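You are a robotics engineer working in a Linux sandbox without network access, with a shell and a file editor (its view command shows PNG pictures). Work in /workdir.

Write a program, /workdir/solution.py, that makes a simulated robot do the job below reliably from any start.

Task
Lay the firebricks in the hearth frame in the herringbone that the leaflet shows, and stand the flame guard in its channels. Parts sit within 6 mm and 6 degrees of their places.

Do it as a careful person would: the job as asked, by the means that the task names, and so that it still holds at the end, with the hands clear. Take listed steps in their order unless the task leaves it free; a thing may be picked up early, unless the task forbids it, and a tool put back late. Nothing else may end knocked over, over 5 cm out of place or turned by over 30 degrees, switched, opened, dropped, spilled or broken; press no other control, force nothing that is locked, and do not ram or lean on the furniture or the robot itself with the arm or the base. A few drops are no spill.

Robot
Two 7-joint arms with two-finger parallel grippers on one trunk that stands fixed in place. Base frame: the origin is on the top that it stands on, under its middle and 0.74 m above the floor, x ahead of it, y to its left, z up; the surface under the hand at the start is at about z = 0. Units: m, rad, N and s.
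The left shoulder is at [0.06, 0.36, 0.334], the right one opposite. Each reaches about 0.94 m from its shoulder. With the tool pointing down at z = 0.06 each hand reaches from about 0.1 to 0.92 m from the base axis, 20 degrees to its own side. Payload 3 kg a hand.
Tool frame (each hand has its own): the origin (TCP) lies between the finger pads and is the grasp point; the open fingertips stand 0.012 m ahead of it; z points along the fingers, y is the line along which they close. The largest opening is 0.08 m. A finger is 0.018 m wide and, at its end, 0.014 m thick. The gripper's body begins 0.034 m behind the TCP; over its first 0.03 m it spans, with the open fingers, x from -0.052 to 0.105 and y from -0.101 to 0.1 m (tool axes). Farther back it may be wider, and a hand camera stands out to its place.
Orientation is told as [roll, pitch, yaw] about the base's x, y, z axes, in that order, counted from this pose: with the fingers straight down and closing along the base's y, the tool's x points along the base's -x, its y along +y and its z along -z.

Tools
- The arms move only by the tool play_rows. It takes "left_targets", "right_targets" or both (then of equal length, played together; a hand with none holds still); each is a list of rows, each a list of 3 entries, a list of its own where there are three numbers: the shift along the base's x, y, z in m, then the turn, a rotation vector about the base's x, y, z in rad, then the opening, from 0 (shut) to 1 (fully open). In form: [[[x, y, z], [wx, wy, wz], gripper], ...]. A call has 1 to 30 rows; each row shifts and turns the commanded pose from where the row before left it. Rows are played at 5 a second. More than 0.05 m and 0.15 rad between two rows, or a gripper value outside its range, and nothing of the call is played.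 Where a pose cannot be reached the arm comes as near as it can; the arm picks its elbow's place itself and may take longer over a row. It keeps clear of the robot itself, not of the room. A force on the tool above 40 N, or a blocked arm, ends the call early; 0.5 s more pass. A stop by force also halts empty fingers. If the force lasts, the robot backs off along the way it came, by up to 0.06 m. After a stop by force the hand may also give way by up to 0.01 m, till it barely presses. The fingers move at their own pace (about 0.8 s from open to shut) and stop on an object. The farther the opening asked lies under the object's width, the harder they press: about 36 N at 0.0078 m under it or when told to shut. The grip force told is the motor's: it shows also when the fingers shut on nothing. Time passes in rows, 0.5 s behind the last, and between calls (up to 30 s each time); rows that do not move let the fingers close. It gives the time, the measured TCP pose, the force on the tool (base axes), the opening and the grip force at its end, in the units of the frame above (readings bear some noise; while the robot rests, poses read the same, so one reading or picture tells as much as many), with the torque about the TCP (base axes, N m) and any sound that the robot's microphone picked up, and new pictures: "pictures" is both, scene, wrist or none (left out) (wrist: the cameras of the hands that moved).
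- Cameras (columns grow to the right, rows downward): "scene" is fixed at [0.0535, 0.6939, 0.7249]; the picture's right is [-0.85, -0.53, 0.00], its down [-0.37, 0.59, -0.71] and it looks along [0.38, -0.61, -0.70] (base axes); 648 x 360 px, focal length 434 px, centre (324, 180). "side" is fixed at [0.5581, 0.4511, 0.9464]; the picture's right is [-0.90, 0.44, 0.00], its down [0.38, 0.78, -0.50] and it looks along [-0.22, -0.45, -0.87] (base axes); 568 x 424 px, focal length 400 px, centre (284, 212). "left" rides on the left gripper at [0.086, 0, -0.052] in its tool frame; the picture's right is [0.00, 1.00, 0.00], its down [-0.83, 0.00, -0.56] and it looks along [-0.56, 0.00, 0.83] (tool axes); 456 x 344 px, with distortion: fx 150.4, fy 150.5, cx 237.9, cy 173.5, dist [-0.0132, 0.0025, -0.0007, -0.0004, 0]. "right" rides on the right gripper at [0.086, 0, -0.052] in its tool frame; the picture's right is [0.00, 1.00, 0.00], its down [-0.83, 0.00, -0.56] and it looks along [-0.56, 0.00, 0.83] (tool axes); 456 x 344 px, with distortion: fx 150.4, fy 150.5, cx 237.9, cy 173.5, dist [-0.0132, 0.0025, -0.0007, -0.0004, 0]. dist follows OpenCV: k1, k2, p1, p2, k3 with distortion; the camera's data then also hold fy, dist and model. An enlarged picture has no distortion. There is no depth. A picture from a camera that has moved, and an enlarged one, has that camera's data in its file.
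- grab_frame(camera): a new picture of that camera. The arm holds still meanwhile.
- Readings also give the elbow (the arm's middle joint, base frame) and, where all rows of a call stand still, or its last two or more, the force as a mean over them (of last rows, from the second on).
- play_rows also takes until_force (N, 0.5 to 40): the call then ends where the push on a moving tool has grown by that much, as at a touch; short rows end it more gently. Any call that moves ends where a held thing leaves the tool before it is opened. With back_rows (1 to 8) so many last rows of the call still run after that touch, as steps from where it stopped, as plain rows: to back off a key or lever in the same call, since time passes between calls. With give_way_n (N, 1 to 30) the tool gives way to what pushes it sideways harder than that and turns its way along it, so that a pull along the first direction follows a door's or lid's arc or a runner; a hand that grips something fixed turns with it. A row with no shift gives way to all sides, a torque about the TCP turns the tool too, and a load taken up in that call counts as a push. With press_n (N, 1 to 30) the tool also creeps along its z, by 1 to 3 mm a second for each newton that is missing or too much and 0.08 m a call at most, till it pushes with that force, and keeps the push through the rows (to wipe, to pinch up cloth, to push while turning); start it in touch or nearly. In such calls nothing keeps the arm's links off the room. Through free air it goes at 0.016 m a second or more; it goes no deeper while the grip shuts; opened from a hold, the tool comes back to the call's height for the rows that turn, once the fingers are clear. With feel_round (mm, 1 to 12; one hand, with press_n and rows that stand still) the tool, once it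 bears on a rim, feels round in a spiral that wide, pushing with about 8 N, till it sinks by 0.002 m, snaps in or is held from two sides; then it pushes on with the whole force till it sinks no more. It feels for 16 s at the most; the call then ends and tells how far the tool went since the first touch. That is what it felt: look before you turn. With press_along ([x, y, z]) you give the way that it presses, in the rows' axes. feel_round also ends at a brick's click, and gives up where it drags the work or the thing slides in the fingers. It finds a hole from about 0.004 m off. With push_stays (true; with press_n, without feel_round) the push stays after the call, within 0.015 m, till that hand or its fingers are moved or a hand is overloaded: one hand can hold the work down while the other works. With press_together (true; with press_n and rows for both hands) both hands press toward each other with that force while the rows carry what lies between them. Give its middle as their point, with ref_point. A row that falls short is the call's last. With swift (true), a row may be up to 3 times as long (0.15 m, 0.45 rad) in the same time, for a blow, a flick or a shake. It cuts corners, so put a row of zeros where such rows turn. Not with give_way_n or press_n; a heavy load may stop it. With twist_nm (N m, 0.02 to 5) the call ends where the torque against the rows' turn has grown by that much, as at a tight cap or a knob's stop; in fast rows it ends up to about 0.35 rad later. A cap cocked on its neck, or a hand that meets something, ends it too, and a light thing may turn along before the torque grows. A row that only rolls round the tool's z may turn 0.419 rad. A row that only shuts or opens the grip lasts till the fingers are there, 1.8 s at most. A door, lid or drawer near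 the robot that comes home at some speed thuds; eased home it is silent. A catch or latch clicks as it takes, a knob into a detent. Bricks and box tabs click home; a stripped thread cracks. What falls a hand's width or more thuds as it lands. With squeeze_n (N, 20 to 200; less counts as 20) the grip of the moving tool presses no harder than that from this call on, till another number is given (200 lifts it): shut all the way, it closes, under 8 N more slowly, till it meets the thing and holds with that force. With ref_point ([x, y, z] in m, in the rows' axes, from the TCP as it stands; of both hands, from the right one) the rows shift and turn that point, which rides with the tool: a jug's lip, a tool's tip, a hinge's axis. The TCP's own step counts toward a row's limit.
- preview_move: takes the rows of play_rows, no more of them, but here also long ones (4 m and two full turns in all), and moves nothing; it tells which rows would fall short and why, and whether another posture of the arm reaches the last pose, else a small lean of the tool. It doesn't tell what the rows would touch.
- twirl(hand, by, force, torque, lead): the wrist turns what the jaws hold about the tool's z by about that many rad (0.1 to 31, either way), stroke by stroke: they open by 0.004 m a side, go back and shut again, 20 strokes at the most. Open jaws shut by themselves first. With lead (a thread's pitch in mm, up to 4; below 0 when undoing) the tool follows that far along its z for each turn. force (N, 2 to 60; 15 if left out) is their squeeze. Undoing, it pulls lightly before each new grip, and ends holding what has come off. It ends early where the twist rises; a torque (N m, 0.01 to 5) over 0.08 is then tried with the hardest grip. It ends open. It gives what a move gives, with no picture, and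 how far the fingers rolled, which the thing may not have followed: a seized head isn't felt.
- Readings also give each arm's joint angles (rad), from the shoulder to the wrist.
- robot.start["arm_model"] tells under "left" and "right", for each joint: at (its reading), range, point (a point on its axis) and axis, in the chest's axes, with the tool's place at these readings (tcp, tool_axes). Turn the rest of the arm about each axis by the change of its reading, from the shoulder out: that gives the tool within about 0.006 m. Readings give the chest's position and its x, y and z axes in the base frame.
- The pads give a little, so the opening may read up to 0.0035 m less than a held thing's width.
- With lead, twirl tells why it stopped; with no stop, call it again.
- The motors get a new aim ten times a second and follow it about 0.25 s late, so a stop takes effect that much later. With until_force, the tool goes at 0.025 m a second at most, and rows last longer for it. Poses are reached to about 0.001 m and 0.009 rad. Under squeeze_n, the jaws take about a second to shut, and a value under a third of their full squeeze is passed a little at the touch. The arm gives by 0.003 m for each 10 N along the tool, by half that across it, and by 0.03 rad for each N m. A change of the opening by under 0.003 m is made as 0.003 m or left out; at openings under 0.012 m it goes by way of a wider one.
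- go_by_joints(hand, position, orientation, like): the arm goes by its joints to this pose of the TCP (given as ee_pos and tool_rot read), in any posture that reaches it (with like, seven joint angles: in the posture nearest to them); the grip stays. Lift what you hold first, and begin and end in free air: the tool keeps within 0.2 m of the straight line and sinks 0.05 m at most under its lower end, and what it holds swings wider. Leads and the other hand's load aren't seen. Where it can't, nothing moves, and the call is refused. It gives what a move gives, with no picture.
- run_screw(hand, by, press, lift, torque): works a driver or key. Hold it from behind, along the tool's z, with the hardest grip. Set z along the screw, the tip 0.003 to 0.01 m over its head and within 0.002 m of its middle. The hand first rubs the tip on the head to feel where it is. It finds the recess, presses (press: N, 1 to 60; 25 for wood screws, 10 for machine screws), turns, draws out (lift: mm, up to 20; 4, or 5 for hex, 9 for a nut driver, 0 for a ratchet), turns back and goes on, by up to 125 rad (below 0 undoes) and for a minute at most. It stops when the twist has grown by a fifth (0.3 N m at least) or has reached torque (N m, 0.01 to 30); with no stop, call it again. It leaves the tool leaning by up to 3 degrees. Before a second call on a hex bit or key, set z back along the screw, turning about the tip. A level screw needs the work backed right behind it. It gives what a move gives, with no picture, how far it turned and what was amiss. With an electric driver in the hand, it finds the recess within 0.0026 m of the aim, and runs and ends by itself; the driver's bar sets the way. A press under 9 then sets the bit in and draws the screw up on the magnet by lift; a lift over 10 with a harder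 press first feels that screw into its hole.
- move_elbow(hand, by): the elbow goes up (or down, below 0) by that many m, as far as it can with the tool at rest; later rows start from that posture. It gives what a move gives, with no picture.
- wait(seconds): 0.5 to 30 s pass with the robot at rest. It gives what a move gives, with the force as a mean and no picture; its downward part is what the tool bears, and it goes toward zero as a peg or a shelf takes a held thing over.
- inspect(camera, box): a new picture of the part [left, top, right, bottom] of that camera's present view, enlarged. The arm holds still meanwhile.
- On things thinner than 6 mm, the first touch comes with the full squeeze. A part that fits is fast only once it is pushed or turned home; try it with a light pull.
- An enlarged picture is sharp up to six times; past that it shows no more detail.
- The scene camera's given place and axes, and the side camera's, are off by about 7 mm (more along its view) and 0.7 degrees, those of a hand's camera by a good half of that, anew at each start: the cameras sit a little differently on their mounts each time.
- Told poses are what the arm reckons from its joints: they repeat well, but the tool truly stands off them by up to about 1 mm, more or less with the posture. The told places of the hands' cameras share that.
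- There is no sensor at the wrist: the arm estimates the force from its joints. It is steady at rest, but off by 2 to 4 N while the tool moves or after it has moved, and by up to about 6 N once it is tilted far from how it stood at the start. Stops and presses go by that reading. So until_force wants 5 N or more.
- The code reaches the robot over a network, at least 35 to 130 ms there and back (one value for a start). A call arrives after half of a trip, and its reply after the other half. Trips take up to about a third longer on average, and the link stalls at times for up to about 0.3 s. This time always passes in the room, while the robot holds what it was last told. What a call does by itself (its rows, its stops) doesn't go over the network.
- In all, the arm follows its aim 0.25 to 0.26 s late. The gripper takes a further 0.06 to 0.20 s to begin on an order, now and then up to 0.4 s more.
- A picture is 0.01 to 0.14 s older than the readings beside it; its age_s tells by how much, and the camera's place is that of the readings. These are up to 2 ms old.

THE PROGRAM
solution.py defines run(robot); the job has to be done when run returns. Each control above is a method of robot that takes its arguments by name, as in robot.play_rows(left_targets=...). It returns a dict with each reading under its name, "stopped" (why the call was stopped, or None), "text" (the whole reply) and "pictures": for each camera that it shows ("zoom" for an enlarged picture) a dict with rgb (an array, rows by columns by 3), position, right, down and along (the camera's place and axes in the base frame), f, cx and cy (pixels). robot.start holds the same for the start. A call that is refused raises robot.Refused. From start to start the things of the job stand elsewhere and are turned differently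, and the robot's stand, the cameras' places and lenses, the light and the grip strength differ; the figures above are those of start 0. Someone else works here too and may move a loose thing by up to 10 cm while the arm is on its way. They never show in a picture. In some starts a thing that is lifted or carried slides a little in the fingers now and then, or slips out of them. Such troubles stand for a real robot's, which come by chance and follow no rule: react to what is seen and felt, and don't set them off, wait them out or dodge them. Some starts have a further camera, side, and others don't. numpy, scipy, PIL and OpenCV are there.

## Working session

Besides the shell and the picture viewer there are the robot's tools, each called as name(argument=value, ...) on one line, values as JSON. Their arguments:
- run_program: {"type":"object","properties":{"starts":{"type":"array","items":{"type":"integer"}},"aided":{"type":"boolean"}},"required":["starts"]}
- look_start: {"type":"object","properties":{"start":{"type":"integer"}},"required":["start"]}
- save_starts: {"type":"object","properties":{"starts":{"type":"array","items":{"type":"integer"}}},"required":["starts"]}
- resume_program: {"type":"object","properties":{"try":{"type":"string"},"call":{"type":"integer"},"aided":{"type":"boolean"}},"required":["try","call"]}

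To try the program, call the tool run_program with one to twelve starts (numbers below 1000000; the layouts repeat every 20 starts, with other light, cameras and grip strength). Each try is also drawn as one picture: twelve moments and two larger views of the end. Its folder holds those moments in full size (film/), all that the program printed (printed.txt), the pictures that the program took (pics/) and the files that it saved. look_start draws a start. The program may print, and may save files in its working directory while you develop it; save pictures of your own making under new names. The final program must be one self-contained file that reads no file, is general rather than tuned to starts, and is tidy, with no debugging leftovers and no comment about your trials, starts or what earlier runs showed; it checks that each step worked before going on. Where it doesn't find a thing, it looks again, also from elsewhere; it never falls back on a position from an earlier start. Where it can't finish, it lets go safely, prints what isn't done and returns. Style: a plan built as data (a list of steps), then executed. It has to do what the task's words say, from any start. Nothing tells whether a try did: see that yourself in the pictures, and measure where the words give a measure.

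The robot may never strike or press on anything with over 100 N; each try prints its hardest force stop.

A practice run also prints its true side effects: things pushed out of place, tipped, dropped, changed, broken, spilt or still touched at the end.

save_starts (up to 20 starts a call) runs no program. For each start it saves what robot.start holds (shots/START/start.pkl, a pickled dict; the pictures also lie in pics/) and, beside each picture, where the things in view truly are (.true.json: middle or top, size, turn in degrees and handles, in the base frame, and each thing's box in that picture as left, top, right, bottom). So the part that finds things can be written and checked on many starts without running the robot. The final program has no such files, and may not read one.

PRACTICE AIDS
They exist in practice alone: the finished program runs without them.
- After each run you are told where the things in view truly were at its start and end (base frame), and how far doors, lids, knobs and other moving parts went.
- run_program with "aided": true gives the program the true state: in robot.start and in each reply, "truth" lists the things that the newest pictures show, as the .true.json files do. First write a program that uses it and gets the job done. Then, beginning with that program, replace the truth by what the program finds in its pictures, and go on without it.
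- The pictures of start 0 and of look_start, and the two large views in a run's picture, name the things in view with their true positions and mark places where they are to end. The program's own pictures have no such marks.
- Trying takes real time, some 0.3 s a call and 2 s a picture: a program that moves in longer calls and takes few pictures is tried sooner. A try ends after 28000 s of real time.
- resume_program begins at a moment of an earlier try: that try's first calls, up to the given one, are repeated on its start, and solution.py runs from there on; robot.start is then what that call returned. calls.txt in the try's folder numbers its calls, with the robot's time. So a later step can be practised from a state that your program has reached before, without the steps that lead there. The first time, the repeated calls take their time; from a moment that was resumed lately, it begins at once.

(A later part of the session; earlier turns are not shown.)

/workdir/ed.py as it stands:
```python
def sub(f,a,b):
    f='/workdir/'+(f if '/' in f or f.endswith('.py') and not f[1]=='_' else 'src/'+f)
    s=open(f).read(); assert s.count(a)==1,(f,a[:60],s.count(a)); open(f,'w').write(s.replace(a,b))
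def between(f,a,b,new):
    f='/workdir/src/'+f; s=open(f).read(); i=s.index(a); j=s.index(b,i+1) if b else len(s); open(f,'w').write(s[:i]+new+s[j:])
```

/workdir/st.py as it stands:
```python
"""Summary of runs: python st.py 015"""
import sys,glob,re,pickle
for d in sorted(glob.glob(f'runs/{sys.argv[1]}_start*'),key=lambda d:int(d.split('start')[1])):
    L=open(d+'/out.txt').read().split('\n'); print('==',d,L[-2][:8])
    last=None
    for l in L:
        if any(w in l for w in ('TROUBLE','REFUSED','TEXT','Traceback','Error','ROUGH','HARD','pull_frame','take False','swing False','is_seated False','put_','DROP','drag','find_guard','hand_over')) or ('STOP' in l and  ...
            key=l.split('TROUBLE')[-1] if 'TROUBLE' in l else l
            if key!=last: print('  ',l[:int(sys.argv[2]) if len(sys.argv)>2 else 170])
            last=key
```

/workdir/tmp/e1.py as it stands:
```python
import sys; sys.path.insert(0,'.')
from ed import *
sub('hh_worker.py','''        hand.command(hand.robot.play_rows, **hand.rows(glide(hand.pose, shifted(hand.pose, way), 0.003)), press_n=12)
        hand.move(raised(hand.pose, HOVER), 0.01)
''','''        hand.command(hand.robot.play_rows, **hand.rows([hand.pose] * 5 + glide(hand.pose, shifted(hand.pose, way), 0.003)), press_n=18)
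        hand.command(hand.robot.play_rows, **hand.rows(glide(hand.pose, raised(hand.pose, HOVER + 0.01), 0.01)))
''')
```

```bash
cd /workdir && cat src/h_survey.py src/j_guard.py src/k_run.py
```

```text
# ---------------------------------------------------------------------------------- looking round

BOARDS = {"right": 0.28, "left": 0.91}      # about how far from the side wall the parts boards lie


def patch(x, y, half_x, half_y):
    return np.array([x, y, 0.02]) + CORNERS * (half_x, half_y, 0)


class Survey:
    """Finds the room and the things in it, and keeps the scene up to date."""

    def __init__(self, scene, left, right):
        self.scene, self.left, self.right = scene, left, right
        self.places, self.leaflet_views = [], []
        self.wall_known = self.frame_known = self.parts_known = self.checked = False
        self.rounds = 0

    def views_from(self, hand, tools, points):
        """Views of the points from each of the tool poses that the hand can get to."""
        hand.other.park()
        hand.gap, views = MAX_OPENING, []
        for tool in tools:
            if hand.shell.at(tool).gap_to(self.scene.obstacles()) > 0.012 and hand.effort(tool) < np.inf:
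                hand.go(tool)
                views += hand.views(points)
        if not views:
            raise Trouble(f"the {hand.side} hand finds no place to look from")
        return views

    def read_leaflet(self):
        hand = self.right
        hand.other.park()
        for x, y in ((0.42, -0.15), (0.38, -0.28), (0.38, 0.0), (0.32, -0.15)):
            hand.go(tool_pose(x, y, 0.27, 0, -0.45))
            wide = hand.look()
            for rough in red_patches(wide)[:3]:
                close = hand.look(wide.at_height(rough, PANEL[:, 2]))
                for corners in red_patches(close)[:1]:
                    places = read_pattern(close, corners)
                    if places:
                        self.places, self.leaflet_views = laying_order(places), [wide]
                        self.scene.leaflet = Body(SHEET, leaflet_pose(close, corners), "mirror")
                        return
        raise Trouble("the leaflet's plan cannot be made out")

    def find_frame(self):
        scene = self.scene
        y = scene.leaflet.position[1]
        for x, aside, yaw in ((0.35, 0, 0), (0.33, -0.12, 0.6), (0.33, 0.12, -0.3)):
            views = self.views_from(self.right, [aimed_at((x, y + aside, 0), yaw, 0.45, 0.33)], patch(x, y + aside, 0.2, 0.25))
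            before = [scene.frame.pose] if scene.frame else []
            self.frame_known = (bool(before) and self.fit_hearth(views, before, (0.005,), 0.8)
                                or self.fit_hearth(views, before + frame_guesses(views, scene.leaflet.boxes), (0.01, 0.005), 0.65))
            if self.frame_known:
                return
        raise Trouble("the hearth frame is not to be seen")

    def fit_hearth(self, views, guesses, searches, enough):
        """Fits the frame, with the bricks that lie in it, from each guess. Keeps the best fit if its agreement is enough."""
        scene, fits = self.scene, []
        hiders = scene.hiders(scene.frame, *scene.laid.values())
        for guess in guesses:
            frame = Body(FRAME, flat_pose(*guess[:2, 3], 0, yaw_of(guess)), "iron")
            bricks = [new_brick(brick.cells, frame.pose @ inverse(scene.frame.pose) @ brick.pose) for brick in scene.laid.values()]
            for search in searches:
                fit_edges(views, {frame: spread(search / 2, 0.001, 0.003, 3 * search), **{brick: IN_PLACE for brick in bricks}}, hiders, search, frame)
            fits.append([frame, *bricks])
        frame, *bricks = best = max(fits, key=agreement)
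        if agreement(best) < enough:
            return False
        scene.frame = frame
        for laid, brick in zip(scene.laid.values(), bricks):
            laid.pose = brick.pose
        return True

    def follow_hearth(self, views):
        if not self.fit_hearth(views, [self.scene.frame.pose], (0.004,), 0.5):
            raise Trouble("the frame is not where it was")

    def frame_views(self, hand, stands):
        frame = self.scene.frame
        x, y, _ = frame.position - hand.arm.shoulder
        tools = [aimed_at(frame.position, np.arctan2(y, x) / 2 + yaw, pitch, 0.25) for yaw, pitch in stands]
        return self.views_from(hand, tools, frame.boxes.corners())

    def calibrate(self, hand):
        """Finds how the hand's camera sits on its mount, from views of the frame."""
        frame = self.scene.frame
        views = self.frame_views(hand, ((0.9, 0.35), (0, 0.1), (-0.9, 0.35)))
        frame.pose = flat_pose(*frame.position[:2], 0, yaw_of(frame.pose))
        for search in (0.012, 0.005):
            fit_edges(views, {frame: ON_TABLE, hand.mount: MOUNT_ERROR}, self.scene.hiders(frame), search)
        fit_edges(views, {frame: ON_TABLE, hand.mount: MOUNT_ERROR, **{view.stance: STANCE_ERROR for view in views}}, self.scene.hiders(frame), 0.002)
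        if frame.match < 0.85 or len(views) < 4:
            hand.mount.pose = np.eye(4)
            raise Trouble(f"the {hand.side} camera's views of the frame do not agree")
        hand.calibrated = True
        if hand is self.right:
            fit_edges(self.leaflet_views + views[::2], {self.scene.leaflet: spread(0.008, 0.0005, 0.002, 0.03)}, Boxes(), 0.012)

    def find_wall(self):
        for x, y, pitch in ((0.38, -0.34, 0.35), (0.42, -0.30, 0.55), (0.36, -0.30, 0.15)):
            self.right.other.park()
            self.right.go(aimed_at((x, y, 0), 0, pitch, 0.33))
            wall = find_side_wall(self.right.look())
            if wall:
                self.scene.wall, self.wall_known = wall, True
                return
        raise Trouble("the side wall is not to be seen")

    def board_middle(self, hand):
        return np.array([0.37, self.scene.wall + BOARDS[hand.side], BOARD_TOP])

    def board_views(self, hand):
        """Views of the hand's side of the table; from elsewhere in each round."""
        x, y, _ = self.board_middle(hand)
        inward, height = -np.sign(y) * (0.0, 0.5, 0.25)[self.rounds % 3], (0.0, 0.05, 0.1)[self.rounds % 3]
        tools = [aimed_at((x + ahead, y, 0), inward, pitch, 0.31 + height) for ahead, pitch in ((0.05, 0.55), (-0.01, 0.2))]
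        return self.views_from(hand, tools, patch(x, y, 0.17, 0.22))

    def hearth_views(self):
        return self.frame_views(self.right, ((0.5, 0.45), (-0.4, 0.3)))

    def check_bricks(self, views):
        """A brick that is seen not to lie at its place counts as loose again."""
        scene = self.scene
        self.follow_hearth(views)
        for place, brick in list(scene.laid.items()):
            covered = scene.guard and not scene.guard_stands and scene.guard.boxes.gap_to(brick.boxes) < 0.02
            if not covered and not self.is_seated(views, place, brick):
                del scene.laid[place]
                self.parts_known = False

    def check_hearth(self):
        self.check_bricks(self.hearth_views())
        self.checked = self.scene.guard_stands and len(self.scene.laid) == len(self.places)

    def find_guard(self, areas):
        """Looks for the guard in its holders on a board, in the frame's channels, and then anywhere."""
        scene = self.scene
        scene.guard, scene.guard_stands, scene.guard_waits = None, False, False
        hiders = scene.leaflet.boxes + scene.frame.boxes.grown(0.01)
        fits = [fit_in_holders(views, guess, hiders) for views, area in areas[:2] for guess in standing_guesses(views, hiders, area)]
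        guard, holders = max(fits, key=lambda fit: agreement(fit, 60))
        if agreement([guard, holders], 60) > 0.6 and guard.match > 0.6:
            scene.guard, scene.holders, scene.guard_waits = guard, holders, True
            return
        guard = max((find_fallen_guard(views, scene.leaflet.boxes, area) for views, area in areas), key=lambda guard: agreement([guard], 60))
        if agreement([guard], 60) > 0.6:
            scene.guard = guard

    def find_parts(self):
        """Checks which places are filled, and finds the guard and all bricks that are not in place."""
        scene = self.scene
        right, middle, left = self.board_views(self.right), self.hearth_views(), self.board_views(self.left)
        self.rounds += 1
        y = scene.frame.position[1]
        areas = [(right, (0.10, 0.66, -0.72, y - 0.1)), (left, (0.10, 0.66, y + 0.1, 0.72)), (middle, (0.10, 0.60, y - 0.2, y + 0.2))]
        if not scene.guard_stands:
            self.find_guard(areas)
        self.check_bricks(middle)
        scene.loose = []
        for top, (views, area) in itertools.product((0.028, 0.048), areas):
            known = scene.loose + list(scene.laid.values())
            wanted = {cells: count - sum(brick.cells == cells for brick in known) for cells, count in BRICKS.items()}
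            if any(wanted.values()):
                scene.loose += find_bricks(views, wanted, known, scene.hiders(*known), [top], area)
        for place, brick in itertools.product(self.places, list(scene.loose)):
            if (place not in scene.laid and brick.cells == place.cells and distance(brick.pose, scene.frame.pose @ place.pose) < 0.012
                    and self.is_seated(middle, place, brick)):
                scene.loose.remove(brick)
                scene.laid[place] = brick
        self.parts_known = bool(scene.guard) and len(scene.loose) + len(scene.laid) == len(self.places) or self.rounds % 3 == 0

    @staticmethod
    def guard_views(hand, guard):
        """Views of the standing guard's face and of its two ends."""
        hand.other.park()
        hand.gap = MAX_OPENING
        hand.travel([(aimed_at(guard.position, yaw_of(guard.pose) + side * (np.pi / 2 + aside), pitch, 0.2), ())
                     for side in (-1, 1) for aside, pitch in ((0, 0), (0.25, 0.2), (-0.25, 0.2))])
        ends = [apply(guard.pose, CORNERS * (0.02, 0.02, 0.03) + (side * 0.105, 0, 0)) for side in (-1, 1)]
        return [hand.look(points) for points in (guard.boxes.grown(0.01).corners(), *ends)]

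    def measure_guard(self, views):
        """Finds exactly where the guard is, in its holders or elsewhere."""
        scene = self.scene
        if scene.guard_waits:
            scene.guard, scene.holders = fit = fit_in_holders(views, scene.guard.pose, scene.hiders(scene.guard, scene.holders))
        else:
            refit(views, scene.guard, [], FALLEN / 5, scene.hiders(scene.guard), 0.005)
            fit = [scene.guard]
        if agreement(fit) < 0.7:
            raise Trouble("the guard is not where it was")

    def guard_stands(self, hand):
        """Looks whether the guard stands in the frame's channels."""
        scene, guard = self.scene, self.scene.guard
        views = self.guard_views(hand, guard)
        fit_edges(views, {guard: spread(0.0015, 0.001, 0.01, 0.005)}, scene.hiders(guard), 0.003)
        off = inverse(scene.frame.pose @ GUARD_IN_FRAME) @ guard.pose
        scene.guard_stands = guard.match > 0.65 and np.linalg.norm(off[:3, 3]) < 0.004 and tilt_of(off) < 0.05
        return scene.guard_stands

    def is_seated(self, views, place, brick):
        """Fits the brick to the views, and tells whether it lies flat at its place. One that was seen to do so gets the benefit of a doubt."""
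        hiders, seat = self.scene.hiders(brick), self.scene.frame.pose @ place.pose
        off = inverse(seat) @ brick.pose
        flat = new_brick(brick.cells, seat @ flat_pose(*off[:2, 3], 0, yaw_of(off)))
        refit(views, flat, [seat], spread(0.001, 0.0004, 0.003, 0.02), hiders, 0.002)
        if flat.match < 0.95:
            x, y, _ = 0.15 * brick.half
            leaning = [seat @ pose((0, 0, lift), 0.15 * np.array(axis)) for lift, axis in ((y, (1, 0, 0)), (y, (-1, 0, 0)), (x, (0, 1, 0)), (x, (0, -1, 0)))]
            for other_poses, margin in (([], 0.2 if place in self.scene.laid else 0.0), (leaning, 0.2)):
                refit(views, brick, other_poses, spread(0.001, 0.002, 0.04, 0.02), hiders, 0.003)
                if brick.match > flat.match + margin and brick.boxes.corners()[:, 2].max() > seat[2, 3] + HALF_HEIGHT + 0.005:
                    return False
        off = inverse(seat) @ flat.pose
        if not is_brick(views, flat, hiders) or np.hypot(*off[:2, 3]) > 0.005 or abs(wrap(yaw_of(off), place.cells * np.pi / 2)) > 0.08:
            return False
        brick.pose, brick.match, brick.seen = seat @ flat_pose(*off[:2, 3], 0, yaw_of(off)), flat.match, flat.seen
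        return True


# ---------------------------------------------------------------------------------- standing the guard

GUARD_GAP = 0.024                           # the opening round the guard
GUARD_GRIP = pose((0, 0, 0.007 + FINGERTIP)) @ FINGERS_DOWN     # the tool's pose in the guard's frame
LOW_CORNER = pose(GUARD.halves[0] * (1, 0, -1))
LEDGE = pose((0, -0.04, 2 * HALF_HEIGHT))   # from its seat to where it stands on the bricks
SLANT = 0.05                                # with which the guard goes into the first channel
GUARD_LIFT = 0.05
PINCH_GAP = 0.076                           # the opening across the guard's width
PINCH = pose(turn=(-np.pi / 2, 0, 0)) @ flat_pose(0, 0, FINGERTIP - GUARD.halves[0, 1], np.pi) @ FINGERS_DOWN     # as it lies with its y up
END_GRIP = pose((-0.09, 0, 0)) @ GUARD_GRIP @ pose(turn=(0, -0.4, 0))       # leaves room for a hand that pinches the guard


class Fitter(Worker):
    """Takes the flame guard and stands it in the frame's channels."""

    @property
    def seat(self):
        return self.scene.frame.pose @ GUARD_IN_FRAME

    def stand(self):
        guard = self.scene.guard
        if not guard:
            raise Trouble("the flame guard is not to be seen")
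        guard.pose = right_way_up(guard)
        if tilt_of(guard.pose) < 0.7:
            hand = min(self.hands, key=lambda hand: sum(min(hand.effort(*way) for way in self.ways_to(at, GUARD_GRIP)) for at in (guard.pose, self.seat)))
            if distance(guard.pose, self.seat) > 0.006 or not self.survey.guard_stands(hand):
                self.take(hand)
                self.bring(hand)
        elif choice := self.choose_pinch():
            giver, turn, pinch = choice
            self.pick_up(giver, turn, pinch)
            self.hand_over(giver, giver.other)
            self.regrip(giver.other)
            self.bring(giver.other)
        else:
            self.drag([guard])

    def ways_to(self, at, tool):
        """For both ways round, a pose above that of the tool with the guard at `at`, and the way down."""
        return [(raised(at @ turn @ tool, GUARD_LIFT), [at @ turn @ tool]) for turn in half_turns(self.scene.guard)]

    def grasp(self, hand, grip, width):
        hand.shut()
        if not -0.0025 < hand.opening - width < 0.002:
            raise Trouble("the fingers have not closed on the guard")
        hand.load, hand.held = self.scene.guard, inverse(grip)
        self.scene.guard_waits = False

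    def take(self, hand):
        """Takes the standing guard by its faces."""
        self.survey.measure_guard(self.survey.guard_views(hand, self.scene.guard))
        guard = self.scene.guard
        hand.gap = GUARD_GAP
        ways = self.ways_to(levelled(guard.pose) if tilt_of(guard.pose) < 0.05 else guard.pose, GUARD_GRIP)
        above, (grip,) = ways[hand.travel(ways)]
        hand.settle(backed(grip, 0.028))
        hand.feel_to(grip)
        hand.settle(grip)
        self.grasp(hand, GUARD_GRIP, 2 * guard.half[1])
        hand.feel_to(above, 20)

    # ---- a guard that has fallen over

    def choose_pinch(self):
        """The hand, the way round and the spot at which the lying guard is best pinched; None if there is no room."""
        scene, guard = self.scene, self.scene.guard

        def cost(hand, turn, pinch):
            tool = guard.pose @ turn @ pinch
            room = min(HAND_BODY.at(tool).gap_to(scene.obstacles(guard)), finger_boxes(PINCH_GAP).at(backed(tool, 0.002)).gap_to(scene.things(guard)))
            if room < 0 or sum(distance(tool, old) < 0.04 for _, old in self.tried) > 1:
                return np.inf
            return hand.effort(backed(tool, GUARD_LIFT), [tool]) + 20 * pinch[0, 3] + sum(distance(tool, old) < 0.02 for _, old in self.tried)

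        choices = itertools.product(self.hands, (np.eye(4), pose(turn=(0, np.pi, 0))), [shifted(PINCH, (along, 0, 0)) for along in (0, 0.015, 0.03)])
        lowest, choice = min(((cost(*choice), choice) for choice in choices), key=lambda pair: pair[0])
        return choice if lowest < np.inf else None

    def pick_up(self, hand, turn, pinch):
        """Pinches the lying guard by its long edges and lifts it."""
        guard = self.scene.guard
        guard.pose = guard.pose @ turn
        self.tried.append((hand, guard.pose @ pinch))
        hand.other.park()
        hand.gap = PINCH_GAP
        hand.travel([(backed(guard.pose @ pinch, GUARD_LIFT), [guard.pose @ pinch])])
        self.survey.measure_guard(hand.views(guard.boxes.corners()))
        tool = guard.pose @ pinch
        hand.move(backed(tool, 0.012), 0.01)
        self.grasp(hand, pinch if hand.touch(backed(tool, -0.006), 6, 0.001) else backed(pinch, -0.006), 2 * guard.half[2])
        hand.move(raised(hand.pose, 0.07), 0.01)
        self.tried.pop()

    def hand_over(self, giver, taker):
        """The giver holds the guard out between the arms, and the taker grips its faces near one end."""
        guard = giver.load
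        offers = [pose((0.42, 0, 0.27), (np.copysign(0.75, taker.arm.shoulder[1]), 0, 0)) @ tool_pose(0, 0, 0, yaw) for yaw in (0, np.pi)]
        giver.travel([(offer, [backed(offer, GUARD_LIFT)]) for offer in offers])
        drooping = [guard.pose @ pose(turn=(0, 0, droop)) for droop in (-0.3, -0.15, 0.15, 0.3)]
        refit(giver.views(guard.boxes.corners()), guard, drooping, PINCHED, Boxes(), 0.005)
        guard.pose = max((guard.pose, guard.pose @ pose(turn=(np.pi, 0, 0))), key=lambda a: a[2, 2])
        giver.hold(guard)
        taker.gap, grip = 0.05, guard.pose @ END_GRIP
        taker.travel([(backed(grip, GUARD_LIFT), [grip])])
        taker.feel_to(grip)
        self.grasp(taker, END_GRIP, 2 * guard.half[1])
        giver.open(PINCH_GAP)
        giver.move(backed(giver.pose, GUARD_LIFT))
        giver.park()

    def regrip(self, hand):
        """Stands the guard on the hearth and slides the fingers along it to its middle."""
        guard = hand.load
        rests = [self.scene.frame.pose @ flat_pose(0, 0, SEAT + HALF_HEIGHT + guard.half[2], k * np.pi / 2) for k in range(4)]
        rests = [rest for rest in rests if HAND_BODY.at(rest @ inverse(hand.held)).gap_to(self.scene.room) > 0.005]
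        rest = rests[hand.travel([(raised(rest @ inverse(hand.held), GUARD_LIFT), [rest @ inverse(hand.held), rest @ GUARD_GRIP]) for rest in rests])]
        self.square(hand, rest)
        hand.open(0.012)
        hand.feel_to(rest @ GUARD_GRIP)
        self.grasp(hand, GUARD_GRIP, 2 * guard.half[1])
        hand.move(raised(hand.pose, GUARD_LIFT), 0.01)

    # ---- putting it in

    def bring(self, hand):
        guard = hand.load
        turns = half_turns(guard)
        turn = turns[hand.travel(self.ways_to(self.seat, inverse(hand.held)))]
        for attempt in range(4):
            self.survey.follow_hearth(hand.views(self.scene.frame.boxes.corners()))
            self.square(hand, self.seat @ LEDGE @ turn)
            hand.move(raised(hand.pose, GUARD_LIFT - LEDGE[2, 3]), 0.01)
            try:
                self.let_in(hand, self.seat @ turn, turns[attempt % 2])
                break
            except Trouble:
                if not hand.load:
                    raise
                hand.feel_to(raised(self.seat @ turn @ inverse(hand.held), GUARD_LIFT), 25)
        else:
            raise Trouble("the guard does not go between the posts")
        hand.open(GUARD_GAP)
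        guard.pose = self.seat @ turn
        hand.move(raised(hand.pose, GUARD_LIFT), 0.01)
        if not self.survey.guard_stands(hand):
            raise Trouble("the guard does not stand in its channels")

    @staticmethod
    def square(hand, rest):
        """Presses the guard's lower edge on a level surface. That levels it in the fingers and tells how far it sticks out."""
        tool = rest @ inverse(hand.held)
        hand.move(raised(tool, hand.pose[2, 3] - tool[2, 3]))
        hand.settle(raised(tool, 0.018))
        if not hand.touch(raised(tool, -0.014), 14):
            raise Trouble("the guard is not in the fingers as it should be")
        hand.held = inverse(raised(tool, hand.pose[2, 3] - tool[2, 3])) @ rest

    @staticmethod
    def let_in(hand, seat, end):
        """Dips one corner into its channel, slides it up to the channel's end and then lowers the other one."""
        def tool(short, height, slant):
            return seat @ end @ LOW_CORNER @ pose((-short, 0, height), (0, slant, 0)) @ inverse(end @ LOW_CORNER) @ inverse(hand.held)

        dipped = POST_HEIGHT - 0.008
        hand.move(tool(0.005, POST_HEIGHT + 0.016, SLANT), 0.01)
        hand.settle(tool(0.005, POST_HEIGHT + 0.005, SLANT))
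        hand.feel_to(tool(0.005, dipped, SLANT), 7)
        for _ in range(2):
            hand.touch(tool(-0.005, dipped, SLANT), 7, 0.0005)
            short = (inverse(seat @ end)[:3, :3] @ (tool(0, dipped, SLANT) - hand.pose)[:3, 3])[0] + 0.0008
            if short < 0.003:
                break
        hand.settle(tool(short, dipped, SLANT))
        hand.feel_to(tool(short, dipped - 0.002, 0), 10)
        hand.touch(tool(short, -0.001, 0), 14)
        if hand.pose[2, 3] > tool(short, 0.007, 0)[2, 3]:
            raise Trouble("the guard sticks")


# ---------------------------------------------------------------------------------- the plan

TRIES = 6


@dataclass
class Step:
    """A step is tried until it is done. If it is `vital`, the job ends where it keeps failing; otherwise it is left out."""
    name: str
    done: Callable[[], bool]
    action: Callable[[], None]
    vital: bool = False
    failures: int = 0


class Job:
    """The hands, what is known of the scene, and the workers that act on it."""

    def __init__(self, robot):
        readings = dict(robot.start)
        self.scene = Scene(wall=min(NEAREST_WALL, readings["right_ee_pos"][1] - 0.135))
        self.hands = left, right = [Hand(robot, side, readings, self.scene) for side in HANDS]
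        left.other, right.other = right, left
        self.survey = Survey(self.scene, left, right)
        self.layer, self.fitter = Layer(self.survey), Fitter(self.survey)

    def is_laid(self, number):
        return number < len(self.survey.places) and self.survey.places[number] in self.scene.laid

    def lay(self, number):
        self.layer.lay(self.survey.places[number])

    def has_room(self):
        return self.survey.parts_known and not self.layer.lack_of_room()

    def recover(self):
        """Frees the hands after a step went wrong; everything is then looked for anew."""
        scene = self.scene
        self.survey.frame_known = self.survey.parts_known = False
        for hand in sorted(self.hands, key=lambda hand: bool(hand.load)):
            if hand.load:
                with suppress(Trouble):
                    hand.feel_to(raised(hand.pose, max(0.0, 0.04 - hand.load.boxes.corners()[:, 2].min())), 25)
                    self.layer.put_aside(hand)
            with suppress(Trouble):
                if hand.load:
                    hand.set_down()
                elif hand.gap == 0:
                    hand.open(min(hand.opening + 0.008, MAX_OPENING))
                if hand.pose[2, 3] < 0.09 or hand.shell.at(hand.pose).gap_to(scene.things()) < 0.01:
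                    hand.move(backed(hand.pose, 0.04), 0.01)

    def withdraw(self):
        for hand in self.hands:
            hand.park()


def make_plan(job):
    survey = job.survey
    return [
        Step("read the leaflet", lambda: bool(survey.places), survey.read_leaflet, vital=True),
        Step("find the frame", lambda: survey.frame_known, survey.find_frame, vital=True),
        *[Step(f"calibrate the {hand.side} camera", lambda hand=hand: hand.calibrated, partial(survey.calibrate, hand), vital=True) for hand in job.hands],
        Step("find the side wall", lambda: survey.wall_known, survey.find_wall, vital=True),
        Step("find the parts", lambda: survey.parts_known, survey.find_parts, vital=True),
        Step("make room for the hand", job.has_room, job.layer.pull_frame),
        *[Step(f"lay brick {n + 1}", partial(job.is_laid, n), partial(job.lay, n)) for n in range(sum(BRICKS.values()))],
        Step("stand the guard", lambda: job.scene.guard_stands, job.fitter.stand),
        Step("check the hearth", lambda: survey.checked, survey.check_hearth),
        Step("withdraw the hands", lambda: all(hand.parked for hand in job.hands), job.withdraw),
    ]


def run(robot):
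    job = Job(robot)
    plan = make_plan(job)
    for _ in range(TRIES * len(plan)):
        step = next((step for step in plan if not step.done() and (step.vital or step.failures < TRIES)), None)
        if not step or step.failures == TRIES:
            break
        try:
            step.action()
        except Trouble as trouble:
            print(f"{step.name}: {trouble}")
            job.recover()
        step.failures = 0 if step.done() else step.failures + 1
    with suppress(Trouble):
        job.withdraw()
    undone = [step.name for step in plan if not step.done()]
    print("Not done: " + ", ".join(undone) if undone else "The hearth is finished.")
```

```bash
cd /workdir && sed -i "s#sub('hh_worker.py'#sub('src/hh_worker.py'#" tmp/e1.py && python tmp/e1.py; grep -n "press_n" src/*.py; python st.py 028 220 | grep -v "swing False" | sed -n '120,170p'; ls runs/028_start46 runs/028_start46/film
```

```text
src/hh_worker.py:61:        hand.command(hand.robot.play_rows, **hand.rows([hand.pose] * 5 + glide(hand.pose, shifted(hand.pose, way), 0.003)), press_n=18)
   [656] find_guard (506.3,-374.7,37.9 y90.8 t0.2) m0.95/214 err[-0.7 -0.7 -0.1] -0.2/0.2 waits True truth [([0.507, -0.374, 0.038], -89.0, 0, [0.008, 0.068])] 11s
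   [669] STOP play_rows stopped in row 3 (left hand): the held thing left the tool; the commanded pose is now the measured one
   [669] bring TROUBLE the left hand has lost what it held
   [704] find_guard (506.3,-374.8,37.9 y90.9 t0.4) m0.96/240 err[-0.7 -0.8 -0.1] -0.1/0.4 waits True truth [([0.507, -0.374, 0.038], -89.0, 0, [0.008, 0.068])] 12s
   [732] choose ROUGH right cost 1.49 room 4.2 brick (214.4,-470.5,18.9 y17.1 t1.8) tool (19.3,0.0,8.2 y180.0 t31.5) aside 0.0 6s
   [759] put_aside (329.4,-338.5,65.9 y179.9 t31.8) 29s
   [784] find_guard (506.4,-375.2,37.7 y90.9 t0.6) m0.93/249 err[-0.6 -1.2 -0.3] -0.1/0.6 waits True truth [([0.507, -0.374, 0.038], -89.0, 0, [0.008, 0.068])] 12s
   [793] STOP play_rows stopped in row 5 (left hand): the held thing left the tool; the commanded pose is now the measured one
   [793] take TROUBLE the left hand has lost what it held
   [829] find_guard (506.3,-374.5,38.0 y90.8 t0.3) m0.95/216 err[-0.7 -0.5 -0. ] -0.2/0.3 waits True truth [([0.507, -0.374, 0.038], -89.0, 0, [0.008, 0.068])] 9s
   [912] DROP at (449.3,-236.2,85.1 y121.5 t0.2) mirror
   [943] find_guard (319.1,-354.9,17.3 y2.5 t81.8) m0.89/299 err[-151.9  -67.9  -20.7] -18.5/81.8 waits False truth [([0.471, -0.287, 0.038], -69.0, 0, [0.008, 0.068])] 65s
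   [950] grasp TROUBLE the fingers have not closed on the guard
   [987] find_guard (349.4,-297.0,37.1 y6.0 t82.0) m0.91/367 err[-121.6  -10.    -0.9] -15.0/82.0 waits False truth [([0.471, -0.287, 0.038], -69.0, 0, [0.008, 0.068])] 62s
   [991] measure_guard TROUBLE the guard is not where it was
   [1024] find_guard (319.6,-284.9,6.2 y3.1 t78.3) m0.93/258 err[-151.4    2.1  -31.8] -17.9/78.3 waits False truth [([0.471, -0.287, 0.038], -69.0, 0, [0.008, 0.068])] 68s
   [1028] measure_guard TROUBLE the guard is not where it was
   [1062] find_guard (319.1,-355.0,17.9 y2.6 t80.8) m0.89/298 err[-151.9  -68.   -20.1] -18.4/80.8 waits False truth [([0.471, -0.287, 0.038], -69.0, 0, [0.008, 0.068])] 60s
   [1066] measure_guard TROUBLE the guard is not where it was
   [1101] find_guard (462.1,-268.6,38.1 y110.9 t0.8) m0.87/307 err[-8.9 18.4  0.1] -0.1/0.8 waits False truth [([0.471, -0.287, 0.038], -69.0, 0, [0.008, 0.068])] 49s
   [1106] measure_guard TROUBLE the guard is not where it was
   [1137] find_guard (319.7,-284.4,5.5 y3.2 t78.6) m0.94/257 err[-151.3    2.6  -32.5] -17.8/78.6 waits False truth [([0.471, -0.287, 0.038], -69.0, 0, [0.008, 0.068])] 50s
== runs/028_start48 [916] sw
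   [64] find_guard (493.3,-354.3,37.8 y93.0 t0.8) m0.98/274 err[ 0.3 -0.3 -0.2] -0.0/0.8 waits True truth [([0.493, -0.354, 0.038], -87.0, 0, [0.008, 0.068])] 12s
   [107] DROP at (441.2,-4.7,60.1 y-170.3 t0.4) clay
   [107] bring TROUBLE dropped
   [143] find_guard (493.8,-354.4,38.0 y92.9 t0.4) m0.96/233 err[ 0.8 -0.4  0. ] -0.1/0.4 waits True truth [([0.493, -0.354, 0.038], -87.0, 0, [0.008, 0.068])] 8s
   [191] DROP at (389.6,-50.0,60.8 y-6.9 t0.3) clay
   [191] bring TROUBLE dropped
   [226] find_guard (493.6,-354.9,37.8 y92.9 t0.5) m0.92/255 err[ 0.6 -0.9 -0.2] -0.1/0.5 waits True truth [([0.493, -0.354, 0.038], -87.0, 0, [0.008, 0.068])] 9s
   [226] is_seated False off(0.6,-1.5,0.0 y89.8 t0.0) 1(434.1,-48.5,14.4 y-173.3 t0.0) m1.00/168 err[ 0.1  0.5 -0.6] -0.3/0.0 0s
   [241] DROP at (397.0,-14.6,56.4 y2.1 t2.5) clay
   [241] bring TROUBLE dropped
   [276] find_guard (493.1,-354.8,37.8 y93.0 t0.9) m0.98/272 err[ 0.1 -0.8 -0.2] 0.0/0.9 waits True truth [([0.493, -0.354, 0.038], -87.0, 0, [0.008, 0.068])] 9s
   [392] DROP at (343.9,234.9,59.9 y90.0 t0.5) clay
   [392] bring TROUBLE dropped
   [423] find_guard (493.8,-354.6,38.0 y92.9 t0.3) m0.96/232 err[ 0.8 -0.6 -0. ] -0.1/0.3 waits True truth [([0.493, -0.354, 0.038], -87.0, 0, [0.008, 0.068])] 9s
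   [585] choose ROUGH right cost 2.35 room 6.4 brick (226.7,356.0,19.1 y-117.5 t0.7) tool (-3.3,1.2,9.5 y159.9 t17.2) aside 0.0 7s
   [613] DROP at (339.9,-367.9,38.3 y-89.8 t0.4) clay
   [613] touch TROUBLE dropped
   [649] find_guard (493.3,-354.5,37.9 y92.9 t0.5) m0.98/255 err[ 0.3 -0.5 -0.1] -0.1/0.5 waits True truth [([0.493, -0.354, 0.038], -87.0, 0, [0.008, 0.068])] 17s
   [658] STOP play_rows stopped in row 5 (left hand): the held thing left the tool; the commanded pose is now the measured one
   [658] take TROUBLE the left hand has lost what it held
   [694] find_guard (493.2,-354.2,37.8 y93.0 t0.8) m0.97/272 err[ 0.2 -0.2 -0.2] -0.0/0.8 waits True truth [([0.493, -0.354, 0.038], -87.0, 0, [0.008, 0.068])] 12s
   [773] DROP at (405.5,-252.8,87.1 y-21.1 t0.2) mirror
   [804] find_guard (448.9,-272.9,13.0 y144.3 t88.9) m0.99/248 err[ 1.9  1.1 -1. ] 0.3/0.9 waits False truth [([0.447, -0.274, 0.014], -36.0, 88, [0.008, 0.019])] 80s
   [813] STOP play_rows stopped in row 6 (right hand): the held thing left the tool; the commanded pose is now the measured one
   [813] pick_up TROUBLE the right hand has lost what it held
   [844] find_guard (449.4,-271.7,12.5 y143.5 t89.2) m1.00/268 err[ 2.4  0.3 -1.5] -0.5/1.2 waits False truth [([0.447, -0.272, 0.014], -36.0, 88, [0.008, 0.019])] 63s
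   [866] hand_over right (315.8,-20.5,274.4 y163.2 t50.8) (407.0,-7.6,263.4 y-0.1 t46.9) m0.94/243 err[ 0.  -1.6  3.4] -0.1/-0.1 35s
runs/028_start46:
calls.txt
film
film.png
log.pkl
out.txt
pics
printed.txt
solution.py

runs/028_start46/film:
00_0s.png
01_54s.png
02_95s.png
03_151s.png
04_241s.png
05_381s.png
06_527s.png
07_730s.png
08_903s.png
09_1130s.png
10_1325s.png
11_1603s.png
```

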